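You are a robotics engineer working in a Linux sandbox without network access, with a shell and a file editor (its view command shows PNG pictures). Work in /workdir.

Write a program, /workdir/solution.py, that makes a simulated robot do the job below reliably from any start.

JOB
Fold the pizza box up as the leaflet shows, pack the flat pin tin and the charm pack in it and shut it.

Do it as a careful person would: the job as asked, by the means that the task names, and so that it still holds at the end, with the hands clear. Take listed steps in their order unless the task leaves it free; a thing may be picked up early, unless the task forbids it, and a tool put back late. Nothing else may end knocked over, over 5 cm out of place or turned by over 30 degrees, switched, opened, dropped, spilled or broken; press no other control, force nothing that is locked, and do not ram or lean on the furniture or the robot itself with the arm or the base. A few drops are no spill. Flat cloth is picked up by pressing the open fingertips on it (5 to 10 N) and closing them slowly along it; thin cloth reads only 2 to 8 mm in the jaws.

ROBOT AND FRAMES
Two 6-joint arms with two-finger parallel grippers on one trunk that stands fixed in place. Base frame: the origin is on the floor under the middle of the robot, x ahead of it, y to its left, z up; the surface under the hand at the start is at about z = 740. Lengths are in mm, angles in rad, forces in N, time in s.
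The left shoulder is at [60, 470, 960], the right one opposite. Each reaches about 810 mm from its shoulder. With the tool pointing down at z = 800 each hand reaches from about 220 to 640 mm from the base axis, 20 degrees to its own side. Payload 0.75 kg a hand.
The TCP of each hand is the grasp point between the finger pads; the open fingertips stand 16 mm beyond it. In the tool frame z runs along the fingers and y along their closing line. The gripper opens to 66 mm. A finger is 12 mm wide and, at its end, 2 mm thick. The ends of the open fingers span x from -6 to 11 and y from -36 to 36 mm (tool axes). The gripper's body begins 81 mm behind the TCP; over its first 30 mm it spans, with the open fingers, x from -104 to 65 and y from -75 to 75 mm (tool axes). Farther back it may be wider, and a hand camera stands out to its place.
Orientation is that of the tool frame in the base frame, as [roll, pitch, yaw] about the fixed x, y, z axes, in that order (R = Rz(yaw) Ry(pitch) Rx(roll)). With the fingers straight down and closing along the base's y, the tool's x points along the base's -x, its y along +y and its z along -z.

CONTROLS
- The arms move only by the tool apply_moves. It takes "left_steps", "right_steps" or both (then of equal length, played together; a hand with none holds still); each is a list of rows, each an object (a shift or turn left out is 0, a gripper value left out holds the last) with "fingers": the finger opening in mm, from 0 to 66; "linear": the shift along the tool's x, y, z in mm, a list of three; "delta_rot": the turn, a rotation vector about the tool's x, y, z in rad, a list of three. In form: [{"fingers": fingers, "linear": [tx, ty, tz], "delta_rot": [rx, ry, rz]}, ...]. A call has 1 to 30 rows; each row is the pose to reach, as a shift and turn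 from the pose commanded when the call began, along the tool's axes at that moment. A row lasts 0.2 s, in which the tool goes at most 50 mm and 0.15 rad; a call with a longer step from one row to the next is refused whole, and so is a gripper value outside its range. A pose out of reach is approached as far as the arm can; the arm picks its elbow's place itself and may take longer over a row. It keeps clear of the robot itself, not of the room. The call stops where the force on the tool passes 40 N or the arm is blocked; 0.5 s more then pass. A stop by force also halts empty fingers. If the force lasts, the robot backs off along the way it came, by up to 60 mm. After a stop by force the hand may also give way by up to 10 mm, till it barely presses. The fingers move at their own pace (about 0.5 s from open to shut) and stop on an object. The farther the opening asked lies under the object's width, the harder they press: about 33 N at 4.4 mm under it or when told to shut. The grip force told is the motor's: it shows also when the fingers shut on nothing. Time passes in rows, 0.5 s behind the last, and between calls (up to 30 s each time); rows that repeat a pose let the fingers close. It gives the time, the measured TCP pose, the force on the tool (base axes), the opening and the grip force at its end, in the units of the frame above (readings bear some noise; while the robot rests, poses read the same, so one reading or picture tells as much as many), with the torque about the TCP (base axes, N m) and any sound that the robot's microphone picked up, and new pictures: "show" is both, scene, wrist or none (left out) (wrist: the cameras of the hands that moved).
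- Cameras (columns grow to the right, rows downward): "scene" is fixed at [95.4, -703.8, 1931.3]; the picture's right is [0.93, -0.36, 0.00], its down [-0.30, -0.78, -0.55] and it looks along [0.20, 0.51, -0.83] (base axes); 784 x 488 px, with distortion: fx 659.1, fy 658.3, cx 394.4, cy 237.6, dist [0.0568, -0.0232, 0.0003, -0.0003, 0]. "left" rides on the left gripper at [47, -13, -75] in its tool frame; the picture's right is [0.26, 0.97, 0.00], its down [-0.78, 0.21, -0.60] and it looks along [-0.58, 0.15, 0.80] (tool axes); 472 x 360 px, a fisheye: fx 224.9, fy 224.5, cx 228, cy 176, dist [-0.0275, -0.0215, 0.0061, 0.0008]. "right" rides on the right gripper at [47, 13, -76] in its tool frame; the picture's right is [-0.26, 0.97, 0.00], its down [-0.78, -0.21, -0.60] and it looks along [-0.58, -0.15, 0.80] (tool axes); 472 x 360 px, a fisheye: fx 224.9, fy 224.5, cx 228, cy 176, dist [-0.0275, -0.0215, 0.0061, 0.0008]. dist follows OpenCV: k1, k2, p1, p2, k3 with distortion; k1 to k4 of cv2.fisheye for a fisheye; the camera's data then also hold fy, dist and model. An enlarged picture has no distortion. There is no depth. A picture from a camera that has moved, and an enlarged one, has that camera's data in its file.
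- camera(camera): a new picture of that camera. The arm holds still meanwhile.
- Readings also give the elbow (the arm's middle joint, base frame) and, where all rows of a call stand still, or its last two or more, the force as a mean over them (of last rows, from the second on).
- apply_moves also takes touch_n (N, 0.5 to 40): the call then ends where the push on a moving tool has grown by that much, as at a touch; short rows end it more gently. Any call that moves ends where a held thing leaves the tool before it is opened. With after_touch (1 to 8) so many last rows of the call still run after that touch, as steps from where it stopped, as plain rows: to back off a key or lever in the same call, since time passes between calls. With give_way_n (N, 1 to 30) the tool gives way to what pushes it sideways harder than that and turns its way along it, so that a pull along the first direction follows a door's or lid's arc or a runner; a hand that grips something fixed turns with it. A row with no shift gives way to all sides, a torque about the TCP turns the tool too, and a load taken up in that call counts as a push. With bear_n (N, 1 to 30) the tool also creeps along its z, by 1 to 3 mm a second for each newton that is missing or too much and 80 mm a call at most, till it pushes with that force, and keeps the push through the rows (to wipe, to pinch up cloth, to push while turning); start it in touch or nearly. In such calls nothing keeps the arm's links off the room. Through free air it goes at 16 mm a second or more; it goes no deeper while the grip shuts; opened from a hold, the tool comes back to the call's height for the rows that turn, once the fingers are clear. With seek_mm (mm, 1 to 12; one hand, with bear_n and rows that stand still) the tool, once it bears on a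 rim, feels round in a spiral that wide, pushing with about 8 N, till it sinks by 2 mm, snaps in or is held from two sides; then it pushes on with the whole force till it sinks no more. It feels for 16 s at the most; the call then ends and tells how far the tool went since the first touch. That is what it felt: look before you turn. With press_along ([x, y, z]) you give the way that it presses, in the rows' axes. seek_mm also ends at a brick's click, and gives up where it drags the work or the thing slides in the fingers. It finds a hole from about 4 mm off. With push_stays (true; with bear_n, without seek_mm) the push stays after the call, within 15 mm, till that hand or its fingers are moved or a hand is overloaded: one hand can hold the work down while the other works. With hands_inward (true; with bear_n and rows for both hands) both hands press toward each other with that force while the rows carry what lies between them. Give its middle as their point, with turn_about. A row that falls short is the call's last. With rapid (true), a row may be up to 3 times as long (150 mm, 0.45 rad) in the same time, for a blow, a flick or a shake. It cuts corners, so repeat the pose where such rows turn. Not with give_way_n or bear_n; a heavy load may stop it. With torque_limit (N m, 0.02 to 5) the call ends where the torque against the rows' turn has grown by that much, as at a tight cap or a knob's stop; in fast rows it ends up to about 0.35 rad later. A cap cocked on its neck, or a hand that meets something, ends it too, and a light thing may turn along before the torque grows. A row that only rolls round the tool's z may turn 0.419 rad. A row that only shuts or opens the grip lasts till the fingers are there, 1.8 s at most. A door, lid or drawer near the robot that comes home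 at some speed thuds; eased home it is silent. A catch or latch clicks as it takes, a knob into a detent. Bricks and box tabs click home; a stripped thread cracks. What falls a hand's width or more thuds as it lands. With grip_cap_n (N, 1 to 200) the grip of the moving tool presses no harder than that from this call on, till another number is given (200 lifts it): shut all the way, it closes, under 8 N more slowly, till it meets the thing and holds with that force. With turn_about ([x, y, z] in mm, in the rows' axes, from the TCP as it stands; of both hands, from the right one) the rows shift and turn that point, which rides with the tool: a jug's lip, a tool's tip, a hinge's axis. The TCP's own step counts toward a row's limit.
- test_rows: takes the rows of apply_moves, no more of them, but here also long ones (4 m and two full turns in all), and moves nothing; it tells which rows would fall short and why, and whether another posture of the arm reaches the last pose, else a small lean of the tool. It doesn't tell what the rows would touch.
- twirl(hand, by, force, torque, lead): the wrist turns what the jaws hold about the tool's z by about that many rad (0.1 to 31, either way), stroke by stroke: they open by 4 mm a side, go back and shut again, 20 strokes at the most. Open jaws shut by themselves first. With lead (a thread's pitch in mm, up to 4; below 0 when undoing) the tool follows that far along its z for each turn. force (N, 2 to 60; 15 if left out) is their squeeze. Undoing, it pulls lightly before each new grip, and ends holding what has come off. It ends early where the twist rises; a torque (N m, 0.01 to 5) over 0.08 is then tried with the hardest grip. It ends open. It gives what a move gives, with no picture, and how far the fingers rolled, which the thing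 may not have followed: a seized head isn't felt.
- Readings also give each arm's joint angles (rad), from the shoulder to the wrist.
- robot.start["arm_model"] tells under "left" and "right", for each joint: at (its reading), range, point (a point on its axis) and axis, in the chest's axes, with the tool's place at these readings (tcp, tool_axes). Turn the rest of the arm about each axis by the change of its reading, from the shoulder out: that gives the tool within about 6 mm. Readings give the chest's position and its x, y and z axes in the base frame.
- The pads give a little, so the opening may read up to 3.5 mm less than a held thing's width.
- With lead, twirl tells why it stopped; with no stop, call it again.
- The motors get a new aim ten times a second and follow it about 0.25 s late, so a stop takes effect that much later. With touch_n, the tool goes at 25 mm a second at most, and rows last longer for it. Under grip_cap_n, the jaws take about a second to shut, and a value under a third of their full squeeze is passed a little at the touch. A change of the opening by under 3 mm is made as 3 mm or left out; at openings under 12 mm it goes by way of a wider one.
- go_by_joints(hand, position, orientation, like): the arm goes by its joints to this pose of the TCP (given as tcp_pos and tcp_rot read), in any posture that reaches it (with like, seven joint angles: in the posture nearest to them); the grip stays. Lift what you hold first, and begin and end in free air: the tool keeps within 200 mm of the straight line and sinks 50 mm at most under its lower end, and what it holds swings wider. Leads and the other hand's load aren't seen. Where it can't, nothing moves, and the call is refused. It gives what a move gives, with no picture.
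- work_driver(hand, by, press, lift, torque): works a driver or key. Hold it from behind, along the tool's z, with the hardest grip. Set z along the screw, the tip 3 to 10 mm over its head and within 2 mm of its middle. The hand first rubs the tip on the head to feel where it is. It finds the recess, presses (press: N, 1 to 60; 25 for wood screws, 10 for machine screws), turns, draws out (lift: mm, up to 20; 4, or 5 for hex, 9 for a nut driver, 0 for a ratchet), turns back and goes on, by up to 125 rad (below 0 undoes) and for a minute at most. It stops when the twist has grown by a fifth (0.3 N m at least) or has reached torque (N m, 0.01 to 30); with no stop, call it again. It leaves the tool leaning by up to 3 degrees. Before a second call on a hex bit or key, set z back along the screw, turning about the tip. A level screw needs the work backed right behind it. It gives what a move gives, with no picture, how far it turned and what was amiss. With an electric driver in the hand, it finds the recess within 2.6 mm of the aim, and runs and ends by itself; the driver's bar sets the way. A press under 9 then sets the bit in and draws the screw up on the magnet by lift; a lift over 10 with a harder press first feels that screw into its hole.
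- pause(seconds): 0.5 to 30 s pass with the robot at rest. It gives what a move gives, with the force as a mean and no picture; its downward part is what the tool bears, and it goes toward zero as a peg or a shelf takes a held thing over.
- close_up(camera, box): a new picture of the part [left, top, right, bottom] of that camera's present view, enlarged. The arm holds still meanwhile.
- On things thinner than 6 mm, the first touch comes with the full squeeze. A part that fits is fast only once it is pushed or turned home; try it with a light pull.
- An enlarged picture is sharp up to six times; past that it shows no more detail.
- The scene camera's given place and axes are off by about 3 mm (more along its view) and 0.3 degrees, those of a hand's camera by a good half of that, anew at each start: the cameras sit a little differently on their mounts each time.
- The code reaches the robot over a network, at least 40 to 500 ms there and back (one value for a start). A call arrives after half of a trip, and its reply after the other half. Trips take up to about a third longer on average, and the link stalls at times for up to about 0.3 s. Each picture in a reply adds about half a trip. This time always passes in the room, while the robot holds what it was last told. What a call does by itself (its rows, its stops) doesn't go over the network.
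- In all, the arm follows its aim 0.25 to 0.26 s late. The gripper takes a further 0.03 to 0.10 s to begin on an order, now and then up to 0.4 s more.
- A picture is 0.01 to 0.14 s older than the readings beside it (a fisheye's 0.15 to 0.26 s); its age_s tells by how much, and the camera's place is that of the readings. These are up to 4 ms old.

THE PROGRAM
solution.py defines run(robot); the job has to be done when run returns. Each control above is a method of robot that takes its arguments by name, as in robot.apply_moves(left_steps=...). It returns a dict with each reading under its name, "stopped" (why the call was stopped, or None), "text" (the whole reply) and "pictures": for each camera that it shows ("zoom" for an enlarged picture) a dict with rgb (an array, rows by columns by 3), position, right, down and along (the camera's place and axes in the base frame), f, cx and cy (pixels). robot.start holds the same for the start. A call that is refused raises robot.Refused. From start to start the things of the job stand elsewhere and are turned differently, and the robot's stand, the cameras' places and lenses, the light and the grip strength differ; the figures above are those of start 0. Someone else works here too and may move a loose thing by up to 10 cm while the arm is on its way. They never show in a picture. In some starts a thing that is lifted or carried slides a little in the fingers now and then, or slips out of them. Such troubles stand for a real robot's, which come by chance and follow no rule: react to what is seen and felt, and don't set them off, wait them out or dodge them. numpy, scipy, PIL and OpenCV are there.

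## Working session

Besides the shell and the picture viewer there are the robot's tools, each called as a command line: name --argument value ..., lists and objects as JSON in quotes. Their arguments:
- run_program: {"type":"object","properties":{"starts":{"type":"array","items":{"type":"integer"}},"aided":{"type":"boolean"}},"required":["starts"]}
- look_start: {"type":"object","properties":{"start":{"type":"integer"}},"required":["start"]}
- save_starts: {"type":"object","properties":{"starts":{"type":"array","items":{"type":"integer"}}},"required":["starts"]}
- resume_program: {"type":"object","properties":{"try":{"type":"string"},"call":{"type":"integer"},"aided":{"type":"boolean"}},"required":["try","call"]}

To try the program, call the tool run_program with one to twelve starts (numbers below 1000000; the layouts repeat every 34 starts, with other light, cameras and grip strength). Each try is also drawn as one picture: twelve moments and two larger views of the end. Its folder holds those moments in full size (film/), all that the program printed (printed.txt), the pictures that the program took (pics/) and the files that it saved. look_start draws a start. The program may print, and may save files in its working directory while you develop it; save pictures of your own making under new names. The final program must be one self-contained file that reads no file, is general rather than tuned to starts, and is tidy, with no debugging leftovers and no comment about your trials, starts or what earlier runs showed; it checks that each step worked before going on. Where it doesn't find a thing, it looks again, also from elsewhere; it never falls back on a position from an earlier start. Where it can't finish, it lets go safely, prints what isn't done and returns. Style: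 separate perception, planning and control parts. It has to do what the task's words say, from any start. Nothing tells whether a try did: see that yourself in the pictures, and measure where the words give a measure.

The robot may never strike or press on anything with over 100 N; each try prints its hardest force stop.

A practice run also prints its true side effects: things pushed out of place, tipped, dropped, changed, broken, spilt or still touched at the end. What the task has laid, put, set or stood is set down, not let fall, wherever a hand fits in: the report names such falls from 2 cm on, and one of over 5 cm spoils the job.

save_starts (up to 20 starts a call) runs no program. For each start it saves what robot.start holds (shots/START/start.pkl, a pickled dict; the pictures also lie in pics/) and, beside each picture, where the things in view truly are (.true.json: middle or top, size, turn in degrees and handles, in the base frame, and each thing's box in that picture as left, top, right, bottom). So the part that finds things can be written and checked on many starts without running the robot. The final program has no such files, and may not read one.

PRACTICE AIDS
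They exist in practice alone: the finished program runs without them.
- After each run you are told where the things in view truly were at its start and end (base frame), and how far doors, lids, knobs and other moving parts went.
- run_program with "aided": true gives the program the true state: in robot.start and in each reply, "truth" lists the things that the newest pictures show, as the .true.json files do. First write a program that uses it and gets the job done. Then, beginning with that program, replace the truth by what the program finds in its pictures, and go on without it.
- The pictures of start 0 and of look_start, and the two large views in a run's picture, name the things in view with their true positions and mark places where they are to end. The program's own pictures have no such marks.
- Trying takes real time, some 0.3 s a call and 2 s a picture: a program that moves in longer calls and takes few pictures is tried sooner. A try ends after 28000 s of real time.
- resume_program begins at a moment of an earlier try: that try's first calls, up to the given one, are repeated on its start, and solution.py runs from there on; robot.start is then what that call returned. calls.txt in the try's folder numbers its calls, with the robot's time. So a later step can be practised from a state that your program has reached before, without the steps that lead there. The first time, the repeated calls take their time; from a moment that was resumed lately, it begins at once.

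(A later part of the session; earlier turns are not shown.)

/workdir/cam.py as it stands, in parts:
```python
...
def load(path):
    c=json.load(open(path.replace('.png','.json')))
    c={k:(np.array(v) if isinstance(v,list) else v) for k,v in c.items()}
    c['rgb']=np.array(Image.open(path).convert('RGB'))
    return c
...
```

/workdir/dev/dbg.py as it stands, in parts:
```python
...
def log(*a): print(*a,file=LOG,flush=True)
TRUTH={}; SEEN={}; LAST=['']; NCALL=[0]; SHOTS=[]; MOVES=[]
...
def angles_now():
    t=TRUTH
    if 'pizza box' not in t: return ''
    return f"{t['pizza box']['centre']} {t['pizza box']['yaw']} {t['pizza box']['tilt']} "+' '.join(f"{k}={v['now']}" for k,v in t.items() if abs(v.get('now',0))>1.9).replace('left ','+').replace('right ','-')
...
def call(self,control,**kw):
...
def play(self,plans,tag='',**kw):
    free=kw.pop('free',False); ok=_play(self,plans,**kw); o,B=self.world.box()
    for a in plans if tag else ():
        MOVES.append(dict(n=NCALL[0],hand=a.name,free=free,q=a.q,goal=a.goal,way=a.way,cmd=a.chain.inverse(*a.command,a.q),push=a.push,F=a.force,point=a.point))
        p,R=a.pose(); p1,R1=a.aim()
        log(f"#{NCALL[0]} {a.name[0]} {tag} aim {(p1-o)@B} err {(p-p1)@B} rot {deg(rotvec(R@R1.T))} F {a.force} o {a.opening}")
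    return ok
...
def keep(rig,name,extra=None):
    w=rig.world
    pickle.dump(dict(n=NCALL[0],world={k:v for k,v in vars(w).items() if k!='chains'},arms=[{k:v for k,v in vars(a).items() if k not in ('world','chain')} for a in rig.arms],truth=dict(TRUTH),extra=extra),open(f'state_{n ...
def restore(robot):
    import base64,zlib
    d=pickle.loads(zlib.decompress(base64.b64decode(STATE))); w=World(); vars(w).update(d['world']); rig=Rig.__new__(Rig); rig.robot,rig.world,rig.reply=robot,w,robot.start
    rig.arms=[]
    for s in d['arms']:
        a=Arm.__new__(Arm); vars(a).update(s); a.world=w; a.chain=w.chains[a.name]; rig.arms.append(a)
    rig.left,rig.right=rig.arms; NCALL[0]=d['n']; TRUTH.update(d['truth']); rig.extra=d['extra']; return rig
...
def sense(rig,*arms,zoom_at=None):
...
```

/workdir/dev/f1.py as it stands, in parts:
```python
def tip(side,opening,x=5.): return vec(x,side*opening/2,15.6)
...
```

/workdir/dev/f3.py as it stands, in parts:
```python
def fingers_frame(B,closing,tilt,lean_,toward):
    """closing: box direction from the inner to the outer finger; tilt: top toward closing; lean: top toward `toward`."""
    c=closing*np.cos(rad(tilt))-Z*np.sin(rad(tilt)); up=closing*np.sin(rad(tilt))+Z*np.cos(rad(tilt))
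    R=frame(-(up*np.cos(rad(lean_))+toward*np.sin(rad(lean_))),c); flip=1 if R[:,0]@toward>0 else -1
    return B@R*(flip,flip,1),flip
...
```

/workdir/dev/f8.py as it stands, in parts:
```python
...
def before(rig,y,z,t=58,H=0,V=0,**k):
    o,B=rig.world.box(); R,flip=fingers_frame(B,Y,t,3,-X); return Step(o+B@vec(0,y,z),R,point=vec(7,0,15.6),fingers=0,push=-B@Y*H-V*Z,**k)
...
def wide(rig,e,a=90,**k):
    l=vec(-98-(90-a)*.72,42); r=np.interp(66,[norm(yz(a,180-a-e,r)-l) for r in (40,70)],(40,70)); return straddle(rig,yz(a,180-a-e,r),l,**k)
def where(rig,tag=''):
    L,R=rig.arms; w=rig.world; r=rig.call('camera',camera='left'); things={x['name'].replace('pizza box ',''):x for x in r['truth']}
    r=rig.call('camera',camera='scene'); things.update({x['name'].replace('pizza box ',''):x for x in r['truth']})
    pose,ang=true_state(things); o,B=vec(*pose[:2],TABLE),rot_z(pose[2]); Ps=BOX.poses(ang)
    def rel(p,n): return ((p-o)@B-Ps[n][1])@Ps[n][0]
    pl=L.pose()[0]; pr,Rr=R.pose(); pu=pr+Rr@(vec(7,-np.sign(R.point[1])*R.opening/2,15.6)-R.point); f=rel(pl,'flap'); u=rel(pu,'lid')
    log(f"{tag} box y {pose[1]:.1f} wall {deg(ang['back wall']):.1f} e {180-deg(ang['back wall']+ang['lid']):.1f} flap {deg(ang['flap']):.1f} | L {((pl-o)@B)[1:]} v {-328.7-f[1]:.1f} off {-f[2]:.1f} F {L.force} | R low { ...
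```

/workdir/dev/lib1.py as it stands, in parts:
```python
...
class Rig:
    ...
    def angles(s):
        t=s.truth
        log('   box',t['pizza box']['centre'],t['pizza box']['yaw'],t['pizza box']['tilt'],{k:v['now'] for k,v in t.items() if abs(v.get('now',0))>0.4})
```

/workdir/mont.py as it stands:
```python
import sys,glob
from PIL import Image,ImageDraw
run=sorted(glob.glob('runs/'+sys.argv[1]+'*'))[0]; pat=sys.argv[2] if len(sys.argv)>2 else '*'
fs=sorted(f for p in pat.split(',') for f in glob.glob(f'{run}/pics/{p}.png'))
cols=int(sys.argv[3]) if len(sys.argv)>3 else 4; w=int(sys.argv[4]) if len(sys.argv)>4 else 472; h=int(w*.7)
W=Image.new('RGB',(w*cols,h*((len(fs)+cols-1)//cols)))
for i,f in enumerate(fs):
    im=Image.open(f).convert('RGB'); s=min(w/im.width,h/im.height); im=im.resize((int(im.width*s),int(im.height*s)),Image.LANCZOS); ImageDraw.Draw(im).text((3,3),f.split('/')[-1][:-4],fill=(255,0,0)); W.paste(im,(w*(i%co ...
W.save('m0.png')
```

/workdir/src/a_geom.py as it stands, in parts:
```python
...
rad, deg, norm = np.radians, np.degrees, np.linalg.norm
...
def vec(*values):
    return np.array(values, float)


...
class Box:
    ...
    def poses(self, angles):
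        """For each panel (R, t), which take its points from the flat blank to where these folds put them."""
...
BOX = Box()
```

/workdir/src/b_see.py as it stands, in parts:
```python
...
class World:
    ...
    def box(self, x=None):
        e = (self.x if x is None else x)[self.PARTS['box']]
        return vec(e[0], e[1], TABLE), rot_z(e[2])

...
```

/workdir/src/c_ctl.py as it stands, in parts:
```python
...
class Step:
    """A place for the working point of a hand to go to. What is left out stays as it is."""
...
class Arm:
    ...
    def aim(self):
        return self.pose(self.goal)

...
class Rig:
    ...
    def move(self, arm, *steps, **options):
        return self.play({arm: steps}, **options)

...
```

```bash
cd /workdir && grep -v ' T ' runs/059_start22/log.txt; tail -8 runs/059_start22/log.txt | grep ' T '; python3 mont.py 059 '*left' 5 360
```

```text
touch box y -55.4 wall 90.5 e 19.6 flap 55.3 | L [ 98.2 100.4] v 24.9 off 1.7 F [-8.1  7.5  3.7] | R low [-98.   41.1] r 58.9 off -0.1 F [-9.5 -7.5  3.5]
== state touch at call 319
bend 62 box y -54.1 wall 90.5 e 19.2 flap 64.2 | L [92.8 98.1] v 20.7 off 0.9 F [-4.5  5.9  5.1] | R low [-98.   41.2] r 58.9 off 0.2 F [-11.1  -9.3   4.3]
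bend 70 box y -54.1 wall 90.5 e 18.8 flap 71.0 | L [91.1 94.5] v 20.8 off 0.3 F [-8.6  8.   5. ] | R low [-97.8  40.9] r 59.1 off 0.3 F [-7.5 -7.8  4.3]
bend 80 box y -54.1 wall 90.4 e 18.7 flap 80.7 | L [88.2 92.2] v 20.7 off 0.3 F [-8.8 10.7  6.6] | R low [-97.9  40.9] r 59.1 off 0.2 F [-9.2 -8.7  3.9]
bend 90 box y -54.1 wall 89.6 e 15.1 flap 86.0 | L [84.9 90. ] v 9.9 off 0.8 F [-8.3 11.3  5.4] | R low [-97.8  40.9] r 59.7 off 3.7 F [-10.2 -11.8   4.7]
bend 102 box y -53.4 wall 86.3 e 12.1 flap 74.1 | L [82.  87.8] v 2.6 off 0.5 F [-9.1 17.5  6. ] | R low [-99.8  40.9] r 60.8 off 6.4 F [-11.1 -14.6   5.1]
== state bent at call 334
left only 16.69999999999999 box y -54.2 wall 86.3 e 11.6 flap 73.6 | L [82.3 85.9] v 3.0 off 0.4 F [-1.9 10.3 12.5] | R low [-99.7  40.7] r 60.9 off 6.7 F [-11.7 -15.2   5.6]
left only 13.699999999999989 box y -54.4 wall 86.3 e 11.5 flap 73.0 | L [82.2 85.6] v 2.8 off 0.2 F [-7.8 14.9 18.1] | R low [-99.8  40.7] r 60.8 off 6.8 F [-11.4 -15.5   5.4]
both 14 box y -54.4 wall 86.3 e 11.5 flap 72.4 | L [82.2 85.4] v 3.1 off 0.1 F [-8.6 14.  16.9] | R low [-100.2   40.5] r 61.7 off 0.8 F [-12.9 -16.6   5.1]
both 11 box y -55.5 wall 87.1 e 5.1 flap 48.1 | L [82.2 84.9] v -12.7 off 11.0 F [-13.8  20.8  23.2] | R low [-100.8   42. ] r 60.5 off 6.2 F [-13.  -20.7   5.8]
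both 8 box y -55.5 wall 87.6 e 3.9 flap 40.6 | L [86.4 63.7] v 2.0 off 0.4 F [-7.  12.6  8.7] | R low [-99.6  41.9] r 62.0 off 4.5 F [-12.5 -16.3   5.2]
let box y -52.8 wall 88.9 e 6.1 flap 50.7 | L [107.3  69.9] v 16.8 off 14.4 F [ 9.  -7.  -7.6] | R low [-99.4  40.2] r 60.6 off 0.0 F [-8.4 -7.3  3.1]
== state tucked at call 352
  #346 T lid flap=48.1
  #348 T lid flap=40.7
  #351 T back wall=88.9 lid=85.0 lid flap=50.7
  #352 T box=[420.0, -53.0, 741.0] 179.0 0
```

```bash
cd /workdir && cat >> dev/f8.py <<'E'
def pad_flap(rig,e,f,v,off=0,N=0,V=0,a=90,t=24,g=50,**k):
    o,B=rig.world.box(); P,s=BOX.poses({'back wall':rad(a),'lid':rad(180-a-e),'flap':rad(f)})['flap']; p=P@vec(0,-328.7-v,-off)+s
    R,flip=fingers_frame(B,Y,t,3,-X); return Step(o+B@p,R,point=tip(flip,g,7),fingers=g,push=B@P@Z*N-V*Z,**k)
E
cat > dev/e28.py <<'E'
def run(robot):
    rig=restore(robot); L,R=rig.arms; w=rig.world; o,B=w.box()
    assert rig.play({L:[Step(push=0*Z),before(rig,150,45,pace=15),before(rig,150,160,pace=20)],R:[wide(rig,20,90,H=1,V=3)]}); sense(rig,R,L)
    e0,f0=180-deg(w.angles['lid']+w.angles['back wall']),deg(w.angles['flap'])
    assert rig.move(L,pad_flap(rig,e0,f0,29,40,t=35,pace=15),pad_flap(rig,e0,f0,29,10,t=35,pace=10),pad_flap(rig,e0,f0,29,t=35,pace=4)); where(rig,'touch'); keep(rig,'touch')
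    for f in (62,70,80,90,102):
        N=np.interp(f,(f0,104),(2,6))
        assert rig.play({L:[pad_flap(rig,e0,f,29,N=N,t=np.interp(f,(f0,102),(35,50)),pace=4)],R:[wide(rig,20,90,H=N,V=2,pace=4)]}); where(rig,f'bend {f}')
    keep(rig,'bent')
    for e in (e0-3,e0-6):
        assert rig.play({L:[pad_flap(rig,e,102,29,N=6,t=45,pace=4)]}); where(rig,f'left only {e}')
    for e in (12,9.5):
        assert rig.play({L:[pad_flap(rig,e,102,29,N=6,V=2,t=42,pace=4)],R:[wide(rig,e,90,H=6,V=4,pace=4)]}); where(rig,f'both {e}')
    p=L.aim()[0]
    assert rig.play({L:[Step(p+B@vec(0,8,1),push=0*Z,pace=2),Step(p+B@vec(0,15,6),pace=5)],R:[wide(rig,8,90,H=2,V=5,pace=4)]}); where(rig,'let'); keep(rig,'tucked')
    assert TRUTH['lid flap']['now']>80
    assert rig.move(L,before(rig,110,125,t=40,pace=15),before(rig,65,110,t=15,pace=15),before(rig,68,85,t=10,pace=8),before(rig,70,54,t=5,V=5,pace=4),before(rig,70,52,t=5,V=10,wait=2),tag='home'); sense(rig,R,L); keep(rig,'shut')
    p=R.aim()[0]; rig.move(R,Step(push=0*Z),Step(p+B@vec(0,-8,20),pace=5),Step(p+B@vec(0,-30,120),pace=15)); sense(rig,R,L)
    rig.move(L,before(rig,70,62,t=5,pace=3),before(rig,110,130,t=30)); sense(rig,R,L); rig.call('pause',seconds=30); sense(rig,R,L);  rig.call('pause',seconds=30); sense(rig,R,L); log(angles_now())
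E
python3 st.py 058 entered; ./mk.sh dev/state.py dev/f1.py dev/f3.py dev/f5.py dev/f7.py dev/f8.py dev/e28.py
```

```text
058_start22 call 312
```

resume_program --try "058_start22" --call 312 --aided true

```text
start 22: the program ran to its end; ended at 818 s after 57 calls; force stops 0; side effects: none; picture: runs/060_start22/film.png
truly, at the start (base frame, mm): pizza box middle [440.0, -40.0, 741.0], turned -180.0 degrees; flat pin tin middle [493.0, 300.0, 756.0], turned -125.0 degrees; pizza box inside top [440.0, -42.0, 743.0], turned -180.0 degrees; charm pack middle [574.0, 252.0, 756.0], turned -116.0 degrees; pizza box inner wall middle [440.0, 136.0, 741.0], turned to 0.0 degrees (shut 90.0, open 0.0); notions board middle [533.0, 276.0, 744.0], turned -121.0 degrees; pizza box wall top middle [440.0, 109.0, 741.0], turned to -0.0 degrees (shut 90.0, open 0.0); pizza box right side middle [324.0, -40.0, 741.0], turned to 0.0 degrees (shut 90.0, open 0.0); pizza box right back ear middle [324.0, -161.0, 741.0], turned to 0.0 degrees (shut 90.0, open 0.0); pizza box front wall middle [440.0, 81.0, 741.0], turned to -0.0 degrees (shut 90.0, open 0.0); pizza box back wall middle [440.0, -162.0, 741.0], turned to -0.0 degrees (shut 90.0, open 0.0); pizza box right front ear middle [324.0, 82.0, 741.0], turned to -0.0 degrees (shut 90.0, open 0.0); pizza box left front ear middle [556.0, 82.0, 741.0], turned to -0.0 degrees (shut 90.0, open 0.0); pizza box right lid wing middle [334.0, -281.0, 741.0], turned to 0.0 degrees (shut 90.0, open 0.0); pizza box lid middle [440.0, -278.0, 741.0], turned to 0.0 degrees (shut 90.0, open 0.0); pizza box left side middle [556.0, -40.0, 741.0], turned to 0.0 degrees (shut 90.0, open 0.0)
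truly, at the end (base frame, mm): flat pin tin middle [493.0, 300.0, 756.0], turned -125.0 degrees; pizza box inside top [418.0, -53.0, 743.0], turned 180.0 degrees; charm pack middle [574.0, 252.0, 756.0], turned -116.0 degrees; pizza box wall top middle [418.0, 43.0, 790.0], turned to 90.7 degrees (shut 90.0, open 0.0); pizza box front wall middle [418.0, 46.0, 766.0], turned to 89.4 degrees (shut 90.0, open 0.0); pizza box inner wall middle [418.0, 39.0, 766.0], turned to 88.5 degrees (shut 90.0, open 0.0); pizza box lid flap middle [418.0, 34.0, 764.0], turned to 85.3 degrees (shut 90.0, open 0.0); pizza box right front ear middle [355.0, 43.0, 766.0], turned to 89.6 degrees (shut 90.0, open 0.0); pizza box lid middle [418.0, -58.0, 787.0], turned to 94.4 degrees (shut 90.0, open 0.0); pizza box back wall middle [417.0, -149.0, 766.0], turned to 87.6 degrees (shut 90.0, open 0.0); pizza box left side middle [509.0, -51.0, 766.0], turned to 89.5 degrees (shut 90.0, open 0.0); pizza box right lid wing middle [331.0, -55.0, 768.0], turned to 91.6 degrees (shut 90.0, open 0.0); pizza box right side middle [326.0, -51.0, 766.0], turned to 89.5 degrees (shut 90.0, open 0.0); notions board middle [533.0, 276.0, 744.0], turned -121.0 degrees; pizza box leaflet middle [790.0, -109.0, 873.0], turned -103.0 degrees
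truly, parts that move: pizza box inner wall turns from 90 (shut) to 0 (open) degrees: 0 at the start, 0 to 88.5 on the way, 88.5 at the end; pizza box wall top turns from 90 (shut) to 0 (open) degrees: -0 at the start, -0 to 90.7 on the way, 90.7 at the end; pizza box right side turns from 90 (shut) to 0 (open) degrees: 0 at the start, 0 to 89.5 on the way, 89.5 at the end; pizza box right back ear turns from 90 (shut) to 0 (open) degrees: 0 at the start, 0 to 90 on the way, 89.4 at the end; pizza box front wall turns from 90 (shut) to 0 (open) degrees: -0 at the start, -0 to 90.5 on the way, 89.4 at the end; pizza box back wall turns from 90 (shut) to 0 (open) degrees: -0 at the start, -0 to 90.5 on the way, 87.6 at the end; pizza box right front ear turns from 90 (shut) to 0 (open) degrees: -0 at the start, -0 to 89.6 on the way, 89.6 at the end; pizza box left front ear turns from 90 (shut) to 0 (open) degrees: -0 at the start, -0 to -0 on the way, -0 at the end
```

```bash
cd /workdir && grep -v ' T ' runs/060_start22/log.txt; tail -12 runs/060_start22/log.txt | grep ' T '; python3 mont.py 060 '*left' 5 360
```

```text
touch box y -55.4 wall 90.5 e 19.6 flap 55.3 | L [99.5 97.4] v 27.8 off 0.1 F [-9.6  9.9  3.6] | R low [-97.9  41.3] r 59.2 off 0.1 F [-11.3  -7.5   4.1]
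== state touch at call 319
bend 62 box y -54.4 wall 90.5 e 18.5 flap 60.8 | L [97.  93.5] v 25.0 off 0.4 F [ 2.7 -1.8  5.6] | R low [-97.6  40.9] r 59.2 off 0.3 F [-11.3  -8.2   2. ]
bend 70 box y -54.4 wall 90.5 e 18.4 flap 70.7 | L [94.5 90. ] v 25.3 off 0.7 F [ 2.8 -0.6  5.8] | R low [-97.4  40.9] r 59.5 off 0.4 F [-10.5  -7.2   3.1]
bend 80 box y -54.2 wall 90.4 e 18.4 flap 81.7 | L [90.1 87.1] v 25.1 off 0.3 F [ 1.7 -0.4  5.3] | R low [-97.3  40.9] r 59.6 off 0.4 F [-10.4  -9.8   3. ]
bend 90 box y -54.2 wall 90.1 e 18.5 flap 92.6 | L [85.7 85.4] v 25.1 off 0.5 F [ 1.2 -0.3  4.8] | R low [-97.5  41. ] r 59.8 off 0.1 F [-11.3 -10.8   3.1]
bend 102 box y -52.8 wall 89.6 e 18.8 flap 107.5 | L [77.9 84.6] v 25.3 off -0.2 F [1.5 1.3 4.4] | R low [-97.7  41.4] r 60.3 off 0.4 F [-2.4 -5.4  3.1]
== state bent at call 334
left only 16.69999999999999 box y -52.5 wall 89.4 e 16.3 flap 111.5 | L [77.4 76.2] v 26.0 off -0.1 F [-9.8 13.6  5.2] | R low [-97.8  41.4] r 60.3 off 2.9 F [-2.3 -5.5  3.7]
left only 13.699999999999989 box y -52.2 wall 89.2 e 13.0 flap 110.7 | L [78.7 66.3] v 25.9 off -0.2 F [3.7 0.8 4.9] | R low [-98.   41.4] r 59.9 off 6.4 F [-2.4 -5.5  4. ]
both 12 box y -52.6 wall 88.2 e 10.9 flap 108.0 | L [79.6 59.2] v 26.3 off 0.0 F [-10.6  13.3   3.3] | R low [-98.8  40.9] r 61.3 off 0.2 F [ -9.7 -11.2   2.4]
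both 9.5 box y -52.5 wall 88.3 e 8.8 flap 111.2 | L [78.3 53.4] v 25.8 off -0.2 F [4.5 1.3 3.5] | R low [-99.5  41.2] r 61.0 off 0.1 F [-11.5 -12.8   2.4]
let box y -51.8 wall 87.0 e 7.6 flap 91.0 | L [94.9 58.9] v 17.6 off 9.4 F [  9.6 -10.9  -6. ] | R low [-100.8   41.4] r 61.0 off 0.1 F [-9.4 -9.   3.9]
== state tucked at call 349
#350 l home aim [-0. 70. 52.] err [ 0.1  1.4 -4.6] rot [0.1 0.2 0.2] F [ 4.  -4.5  4. ] o 0.0
== state shut at call 353
[418.0, -52.0, 741.0] 180.0 0 inner wall=88.5 wall top=90.7 -side=89.5 -back ear=89.4 front wall=89.4 back wall=87.6 -front ear=89.6 +front ear=90.0 -lid wing=91.6 lid=94.4 +side=89.5 +back ear=90.0 +lid wing=95.3 lid flap=85.3
  #342 T box=[420.0, -53.0, 741.0] 179.0 0 back wall=88.2 lid=80.9 lid flap=108.0
  #345 T box=[419.0, -53.0, 741.0] 179.0 0 lid=82.9 lid flap=111.2
  #348 T box=[418.0, -52.0, 741.0] 180.0 0 lid=85.4 lid flap=91.0
  #351 T lid=94.1 lid flap=85.6
```

View /workdir/runs/060_start22/film.png

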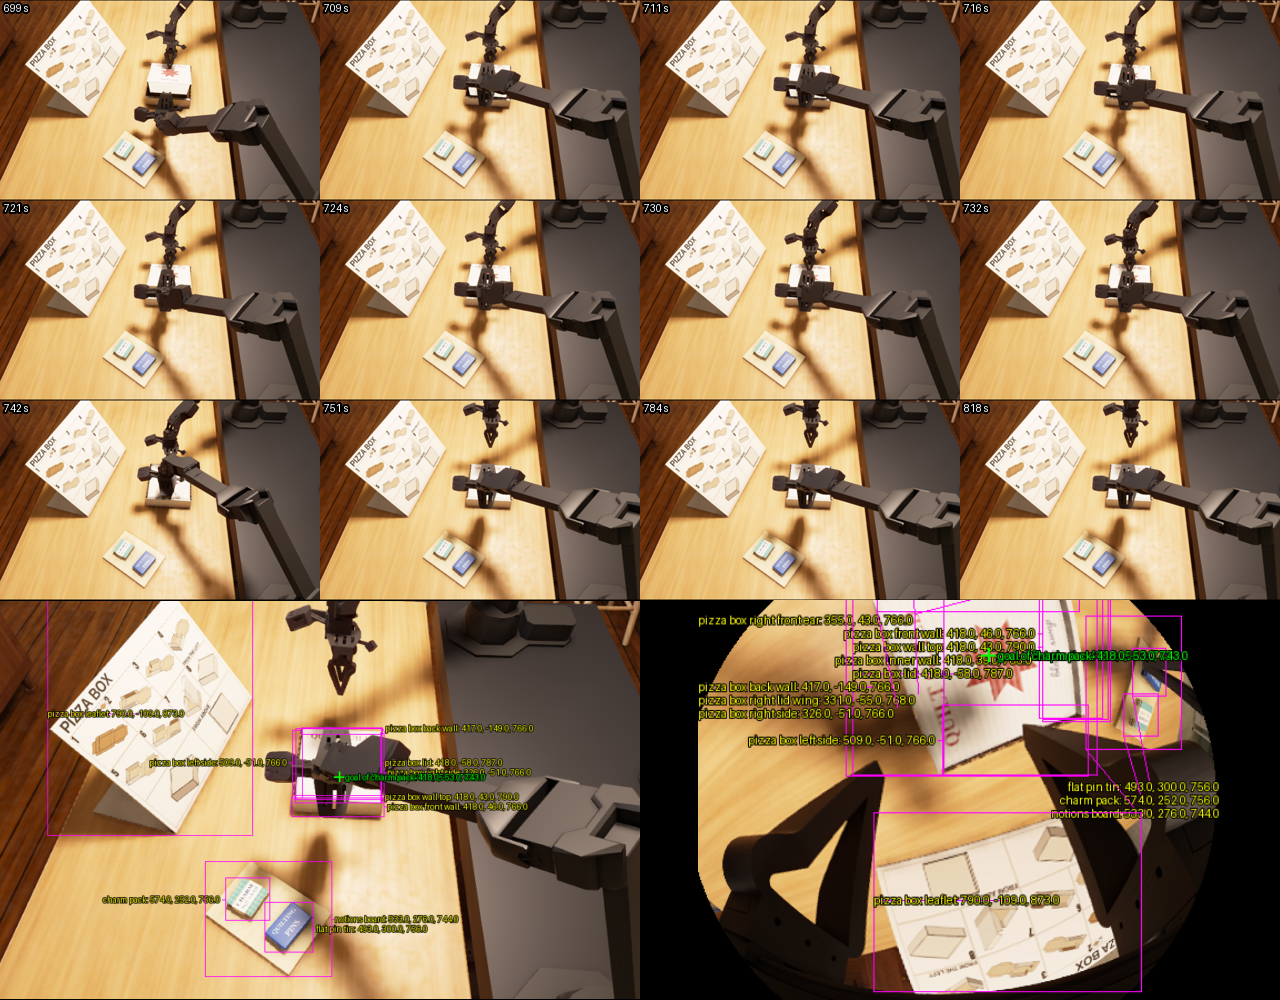

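```bash
cd /workdir && ls shots/0 shots/0/pics; python3 - <<'E'
import json,glob,numpy as np
for n in range(34):
    T={}
    for f in glob.glob(f'shots/{n}/pics/*.true.json'):
        d=json.load(open(f))
        for x in (d if isinstance(d,list) else d.get('things',[])): T[x['name']]=x
    if n==0: print(json.dumps(T['notions board']),json.dumps(T.get('pizza box leaflet')))
    b=T['pizza box']['centre']; 
    if 'notions board' not in T: print(n,b,'no board'); continue
    o=T['notions board']; a=np.radians(o['yaw']); R=np.array([[np.cos(a),-np.sin(a)],[np.sin(a),np.cos(a)]]); s=np.array(o['size'][:2])/2
    C=np.array([[1,1],[1,-1],[-1,-1],[-1,1],[1,1]])*s@R.T+o['centre'][:2]
    P=np.concatenate([np.linspace(p,q,100) for p,q in zip(C,C[1:])])
    def room(x):
        d=np.abs(P[:,0]-x); lim=np.where(d<92,203,np.where(d<145,154,-1e3)); return (P[:,1]-lim).min()
    L=T.get('pizza box leaflet',{})
    print(n,b[:2],'board',o['centre'][:2],o['yaw'],'max by at x=405: %.0f (moves %.0f) at bx %.0f'%(room(405),room(405)-b[1],room(b[0])-b[1]),'tin',T.get('flat pin tin',{}).get('centre'),T.get('flat pin tin',{}).get('yaw'),'charm',T.get('charm pack',{}).get('centre'),'leaf',L.get('centre'),L.get('yaw'))
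E
```

```text
shots/0:
pics
start.pkl

shots/0/pics:
000_left.json
000_left.png
000_left.true.json
000_right.json
000_right.png
000_right.true.json
000_scene.json
000_scene.png
000_scene.true.json
{"name": "notions board", "centre": [343.0, 320.0, 744.0], "size": [130.0, 190.0, 8.0], "yaw": 162.0, "tilt": 0, "foot_top_z": [740.0, 748.0], "box": [198, 33, 325, 147]} null
0 [440.0, -40.0] board [343.0, 320.0] 162.0 max by at x=405: 7 (moves 47) at bx 47 tin [358.0, 365.0, 756.0] 158.0 charm [329.0, 275.0, 756.0] leaf None None
1 [440.0, -90.0] board [480.0, 259.0] 49.0 max by at x=405: -44 (moves 46) at bx 35 tin [515.0, 228.0, 756.0] 45.0 charm [444.0, 290.0, 756.0] leaf None None
2 [390.0, -90.0] board [375.0, 241.0] 165.0 max by at x=405: -71 (moves 19) at bx 19 tin [387.0, 286.0, 756.0] 161.0 charm [363.0, 196.0, 756.0] leaf None None
3 [390.0, -140.0] board [390.0, 197.0] -105.0 max by at x=405: -93 (moves 47) at bx 47 tin [345.0, 209.0, 756.0] -109.0 charm [436.0, 185.0, 756.0] leaf None None
4 [490.0, -40.0] board [432.0, 279.0] -81.0 max by at x=405: -3 (moves 37) at bx 45 tin [386.0, 271.0, 756.0] -85.0 charm [479.0, 286.0, 756.0] leaf None None
5 [440.0, -140.0] board [425.0, 224.0] 152.0 max by at x=405: -93 (moves 47) at bx 47 tin [447.0, 266.0, 756.0] 148.0 charm [403.0, 183.0, 756.0] leaf None None
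6 [390.0, -90.0] board [365.0, 212.0] -105.0 max by at x=405: -78 (moves 12) at bx 12 tin [320.0, 224.0, 756.0] -109.0 charm [410.0, 200.0, 756.0] leaf None None
7 [440.0, -140.0, 741.0] no board
8 [390.0, -140.0] board [430.0, 189.0] -180.0 max by at x=405: -109 (moves 31) at bx 31 tin [430.0, 236.0, 756.0] 176.0 charm [430.0, 142.0, 756.0] leaf None None
9 [440.0, -90.0] board [409.0, 248.0] 34.0 max by at x=405: -70 (moves 20) at bx 20 tin [435.0, 209.0, 756.0] 30.0 charm [383.0, 287.0, 756.0] leaf None None
10 [390.0, -90.0] board [320.0, 243.0] -15.0 max by at x=405: -69 (moves 21) at bx 21 tin [307.0, 198.0, 756.0] -19.0 charm [332.0, 289.0, 756.0] leaf None None
11 [390.0, -90.0] board [457.0, 274.0] 13.0 max by at x=405: -36 (moves 54) at bx 54 tin [467.0, 228.0, 756.0] 9.0 charm [446.0, 319.0, 756.0] leaf None None
12 [390.0, -40.0] board [307.0, 320.0] -15.0 max by at x=405: 8 (moves 48) at bx 48 tin [295.0, 274.0, 756.0] -19.0 charm [319.0, 365.0, 756.0] leaf None None
13 [390.0, -90.0] board [432.0, 241.0] 83.0 max by at x=405: -35 (moves 55) at bx 57 tin [478.0, 235.0, 756.0] 79.0 charm [385.0, 247.0, 756.0] leaf None None
14 [440.0, -140.0] board [530.0, 231.0] -25.0 max by at x=405: -61 (moves 79) at bx 63 tin [510.0, 189.0, 756.0] -29.0 charm [550.0, 274.0, 756.0] leaf None None
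15 [390.0, -90.0, 741.0] no board
16 [440.0, -90.0] board [394.0, 251.0] 157.0 max by at x=405: -65 (moves 25) at bx 25 tin [412.0, 294.0, 756.0] 153.0 charm [375.0, 208.0, 756.0] leaf None None
17 [390.0, -90.0] board [401.0, 278.0] 19.0 max by at x=405: -36 (moves 54) at bx 54 tin [416.0, 234.0, 756.0] 15.0 charm [386.0, 323.0, 756.0] leaf None None
18 [390.0, -140.0] board [364.0, 207.0] 141.0 max by at x=405: -111 (moves 29) at bx 29 tin [393.0, 244.0, 756.0] 137.0 charm [334.0, 171.0, 756.0] leaf None None
19 [440.0, -140.0] board [445.0, 209.0] -116.0 max by at x=405: -92 (moves 48) at bx 46 tin [403.0, 229.0, 756.0] -120.0 charm [487.0, 188.0, 756.0] leaf None None
20 [440.0, -140.0] board [373.0, 201.0] -71.0 max by at x=405: -91 (moves 49) at bx 61 tin [329.0, 186.0, 756.0] -75.0 charm [417.0, 217.0, 756.0] leaf None None
21 [390.0, -140.0] board [464.0, 229.0] -9.0 max by at x=405: -75 (moves 65) at bx 67 tin [457.0, 183.0, 756.0] -13.0 charm [472.0, 276.0, 756.0] leaf None None
22 [440.0, -40.0] board [533.0, 276.0] -121.0 max by at x=405: 20 (moves 60) at bx 38 tin [493.0, 300.0, 756.0] -125.0 charm [574.0, 252.0, 756.0] leaf None None
23 [440.0, -40.0] board [372.0, 330.0] -38.0 max by at x=405: 12 (moves 52) at bx 52 tin [344.0, 293.0, 756.0] -42.0 charm [401.0, 367.0, 756.0] leaf None None
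24 [390.0, -40.0] board [409.0, 328.0] -173.0 max by at x=405: 23 (moves 63) at bx 63 tin [404.0, 375.0, 756.0] -177.0 charm [415.0, 282.0, 756.0] leaf None None
25 [440.0, -140.0] board [380.0, 188.0] -84.0 max by at x=405: -87 (moves 53) at bx 56 tin [333.0, 183.0, 756.0] -88.0 charm [426.0, 192.0, 756.0] leaf None None
26 [440.0, -40.0] board [433.0, 326.0] 164.0 max by at x=405: 14 (moves 54) at bx 54 tin [446.0, 371.0, 756.0] 160.0 charm [420.0, 281.0, 756.0] leaf None None
27 [390.0, -90.0] board [480.0, 217.0] -83.0 max by at x=405: -62 (moves 28) at bx 28 tin [434.0, 212.0, 756.0] -87.0 charm [527.0, 223.0, 756.0] leaf None None
28 [490.0, -40.0, 741.0] no board
29 [390.0, -90.0] board [469.0, 230.0] 101.0 max by at x=405: -55 (moves 35) at bx 35 tin [515.0, 238.0, 756.0] 97.0 charm [423.0, 221.0, 756.0] leaf None None
30 [390.0, 10.0] board [397.0, 344.0] -76.0 max by at x=405: 55 (moves 45) at bx 45 tin [351.0, 332.0, 756.0] -80.0 charm [442.0, 355.0, 756.0] leaf None None
31 [440.0, -40.0] board [392.0, 324.0] -59.0 max by at x=405: 16 (moves 56) at bx 59 tin [352.0, 299.0, 756.0] -63.0 charm [432.0, 348.0, 756.0] leaf None None
32 [390.0, -90.0] board [397.0, 267.0] 79.0 max by at x=405: -18 (moves 72) at bx 72 tin [443.0, 258.0, 756.0] 75.0 charm [351.0, 275.0, 756.0] leaf None None
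33 [390.0, -90.0] board [485.0, 214.0] -86.0 max by at x=405: -60 (moves 30) at bx 30 tin [438.0, 211.0, 756.0] -90.0 charm [532.0, 217.0, 756.0] leaf None None
```

```bash
cd /workdir && ls && wc -l src/*.py dev/*.py && cat mk.sh st.py && cat src/a_geom.py
```

```text
__pycache__
cam.py
dev
m0.png
mk.sh
model0.py
mont.py
pics
runs
shots
solution.py
src
st.py
start0
   154 src/a_geom.py
   311 src/b_see.py
   145 src/c_ctl.py
   100 dev/dbg.py
    17 dev/e1.py
    19 dev/e10.py
    17 dev/e11.py
     8 dev/e12.py
     4 dev/e13.py
     8 dev/e14.py
     6 dev/e15.py
     5 dev/e16.py
    15 dev/e17.py
    22 dev/e18.py
     6 dev/e19.py
    20 dev/e2.py
     4 dev/e20.py
    24 dev/e21.py
     9 dev/e22.py
     5 dev/e23.py
     9 dev/e24.py
    22 dev/e25.py
    33 dev/e26.py
    25 dev/e27.py
    19 dev/e28.py
    21 dev/e3.py
    19 dev/e4.py
    21 dev/e5.py
    28 dev/e6.py
    22 dev/e7.py
    26 dev/e8.py
    21 dev/e9.py
    60 dev/f1.py
    20 dev/f2.py
    51 dev/f3.py
    43 dev/f4.py
    36 dev/f5.py
    45 dev/f6.py
    37 dev/f7.py
    30 dev/f8.py
    34 dev/fit1.py
    19 dev/fit2.py
    25 dev/kin.py
    62 dev/lib0.py
    93 dev/lib1.py
    17 dev/plot.py
    98 dev/see0.py
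     1 dev/state.py
    15 dev/t1.py
    18 dev/t2.py
    28 dev/t3.py
    20 dev/t4.py
    35 dev/t5.py
    16 dev/t6.py
    49 dev/t7.py
    15 dev/t8.py
     7 dev/t9.py
  2039 total
#!/bin/sh
cd /workdir; cat src/a_geom.py src/b_see.py src/c_ctl.py dev/dbg.py "$@" > solution.py; python3 -m py_compile solution.py
import sys,glob,base64,zlib,pickle
f=sorted(glob.glob(f'/workdir/runs/{sys.argv[1]}*/state_{sys.argv[2]}.pkl'))[0]; b=open(f,'rb').read()
open('/workdir/dev/state.py','w').write('STATE=%r\n'%base64.b64encode(zlib.compress(b)).decode()); print(f.split('/')[-2],'call',pickle.loads(b)['n'])
"""Folds a pizza box from its flat blank, packs two things in it and shuts it.

The file has four parts: models (the arms and the box), perception, control and planning.
Lengths are in mm and forces in N; angles are in rad unless their name or use says degrees.
"""
import cv2
import numpy as np
from scipy.ndimage import gaussian_filter1d
from scipy.spatial.transform import Rotation

X, Y, Z = np.eye(3)
TABLE = 740.0
rad, deg, norm = np.radians, np.degrees, np.linalg.norm


# ======================================================================== models

def vec(*values):
    return np.array(values, float)


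def unit(v):
    return np.asarray(v, float) / norm(v)


def turn(v):
    """The rotation matrix of a rotation vector."""
    return Rotation.from_rotvec(v).as_matrix()


def rotvec(R):
    return Rotation.from_matrix(R).as_rotvec()


def rot_y(a):
    c, s = np.cos(a), np.sin(a)
    return np.array([[c, 0, s], [0, 1, 0], [-s, 0, c]])


def rot_z(a):
    c, s = np.cos(a), np.sin(a)
    return np.array([[c, -s, 0], [s, c, 0], [0, 0, 1]])


def frame(z, y):
    """The tool orientation with the fingers along z and closing as nearly along y as may be."""
    z = unit(z)
    y = unit(y - z * np.dot(y, z))
    return np.c_[np.cross(y, z), y, z]


def wrap(a):
    return (a + np.pi) % (2 * np.pi) - np.pi


class Chain:
    """The kinematics of one arm: waist, shoulder, elbow, forearm roll, wrist pitch, wrist roll."""
    LOW = vec(-3.05, -1.81, .035, -3.05, -1.83, -3.05)
    HIGH = vec(3.05, 1.22, 3.1, 3.05, 2.199, 3.05)
    UPPER, FORE, HAND = vec(59.55, 0, 300), 300., 199.8

    def __init__(self, name):
        left = name == 'left'
        self.shoulder = vec(60, 470 if left else -470, 960)
        self.mirror = vec(-1, 1, 1, -1, 1, -1) if left else np.ones(6)

    def forward(self, q):
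        """The TCP, the tool's axes, and each joint's axis and a point on it."""
        R1 = rot_z(q[0])
        R2 = R1 @ rot_y(q[1])
        R3 = R2 @ rot_y(q[2])
        R4 = R3 @ rot_z(q[3])
        R5 = R4 @ rot_y(q[4])
        elbow = self.shoulder + R2 @ self.UPPER
        wrist = elbow + R3[:, 2] * self.FORE
        axes = np.array([Z, R1[:, 1], R2[:, 1], R3[:, 2], R4[:, 1], R5[:, 2]])
        points = np.array([self.shoulder, self.shoulder, elbow, wrist, wrist, wrist])
        return wrist + R5[:, 2] * self.HAND, R5 @ rot_z(q[5]), axes, points

    def inverse(self, p, R, near=None):
        w = p - R[:, 2] * self.HAND - self.shoulder
        upper, offset = norm(self.UPPER), np.arctan2(self.UPPER[0], self.UPPER[2])
        bend = np.arccos(np.clip((w @ w - upper ** 2 - self.FORE ** 2) / (2 * upper * self.FORE), -1, 1))
        lean = np.arctan2(np.hypot(w[0], w[1]), w[2]) - np.arctan2(self.FORE * np.sin(bend),
                                                                   upper + self.FORE * np.cos(bend))
        arm = vec(np.arctan2(w[1], w[0]), lean - offset, bend + offset)
        M = (rot_z(arm[0]) @ rot_y(lean + bend)).T @ R
        a, b, c = np.arctan2(M[1, 2], M[0, 2]), np.arccos(np.clip(M[2, 2], -1, 1)), np.arctan2(M[2, 1], -M[2, 0])
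        both = np.r_[arm, a, b, c], np.r_[arm, wrap(a + np.pi), -b, wrap(c + np.pi)]
        return both[0] if near is None else min(both, key=lambda q: np.abs(q - near).sum())

    def levers(self, q, point, direction):
        """The lever (m) about each joint of a force on a point that is given in the tool frame."""
        p, R, axes, points = self.forward(q)
        return np.einsum('ij,ij->i', np.cross(p + R @ point - points, direction), axes) / 1000

    def weight_levers(self, q):
        return self.levers(q, vec(10, 0, -110), -Z)


def mirrored(half):
    return half + [(-x, y) for x, y in half[::-1]]


class Box:
    """The blank as a tree of stiff panels. Its frame lies under the middle of the base, y toward the front wall."""
    THICK = 3.
    # name: parent, a point of the crease, the direction away from it, the outline (clockwise; * for each side)
    PANELS = {
        'base': (None, None, None, mirrored([(91.5, 96.5), (91.5, -96.5)])),
        'side*': ('base', (91.5, 0), (1, 0), [(91.5, 93.5), (141, 93.5), (141, -93.5), (91.5, -93.5)]),
        'front ear*': ('side*', (0, 93.5), (0, 1), [(95, 153.7), (129.3, 153.7), (139, 133.6), (139, 93.5), (95, 93.5)]),
        'back ear*': ('side*', (0, -93.5), (0, -1),
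                      [(95, -93.5), (139, -93.5), (139, -130.7), (128, -149.8), (95, -149.8)]),
        'front wall': ('base', (0, 96.5), (0, 1), mirrored([(93.4, 145.5), (93.4, 96.5)])),
        'wall top': ('front wall', (0, 145.5), (0, 1), mirrored([(88.9, 152.5), (88.9, 145.5)])),
        'inner wall': ('wall top', (0, 152.5), (0, 1), mirrored([(86.3, 200.1), (88.6, 152.5)])),
        'back wall': ('base', (0, -96.5), (0, -1), mirrored([(92, -96.5), (92, -146)])),
        'lid': ('back wall', (0, -146), (0, -1), mirrored([(87.3, -146), (87.3, -328.7)])),
        'wing*': ('lid', (87.3, 0), (1, 0), [(87.3, -152.7), (95.3, -152.7), (108.5, -164.2), (119, -180.7),
                                             (128, -198.8), (128, -307), (87.3, -322.5)]),
        'flap': ('lid', (0, -328.7), (0, -1), mirrored([(81.6, -328.7), (70.4, -369.2)])),
    }

    def __init__(self):
        self.parent, self.pivot, self.out, self.outline = {}, {}, {}, {}
        for key, (parent, pivot, out, outline) in self.PANELS.items():
            for s in (-1, 1) if '*' in key else (1,):
                mark = '+' if s > 0 else '-'
                name = key.replace('*', mark)
                self.outline[name] = (np.array(outline) * (s, 1))[::s]
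                if parent:
                    self.parent[name] = parent.replace('*', mark)
                    self.pivot[name] = vec(s * pivot[0], pivot[1], self.THICK / 2)
                    self.out[name] = vec(s * out[0], out[1], 0)
        self.names = list(self.outline)

    def poses(self, angles):
        """For each panel (R, t), which take its points from the flat blank to where these folds put them."""
        poses = {'base': (np.eye(3), np.zeros(3))}
        for name, parent in self.parent.items():
            R, t = poses[parent]
            fold = turn(np.cross(self.out[name], Z) * angles.get(name, 0.))
            poses[name] = R @ fold, t + R @ (self.pivot[name] - fold @ self.pivot[name])
        return poses

    def carries(self, name, panel):
        """Whether the crease of the first panel moves the second."""
        while panel != 'base' and panel != name:
            panel = self.parent[panel]
        return panel == name


BOX = Box()
```

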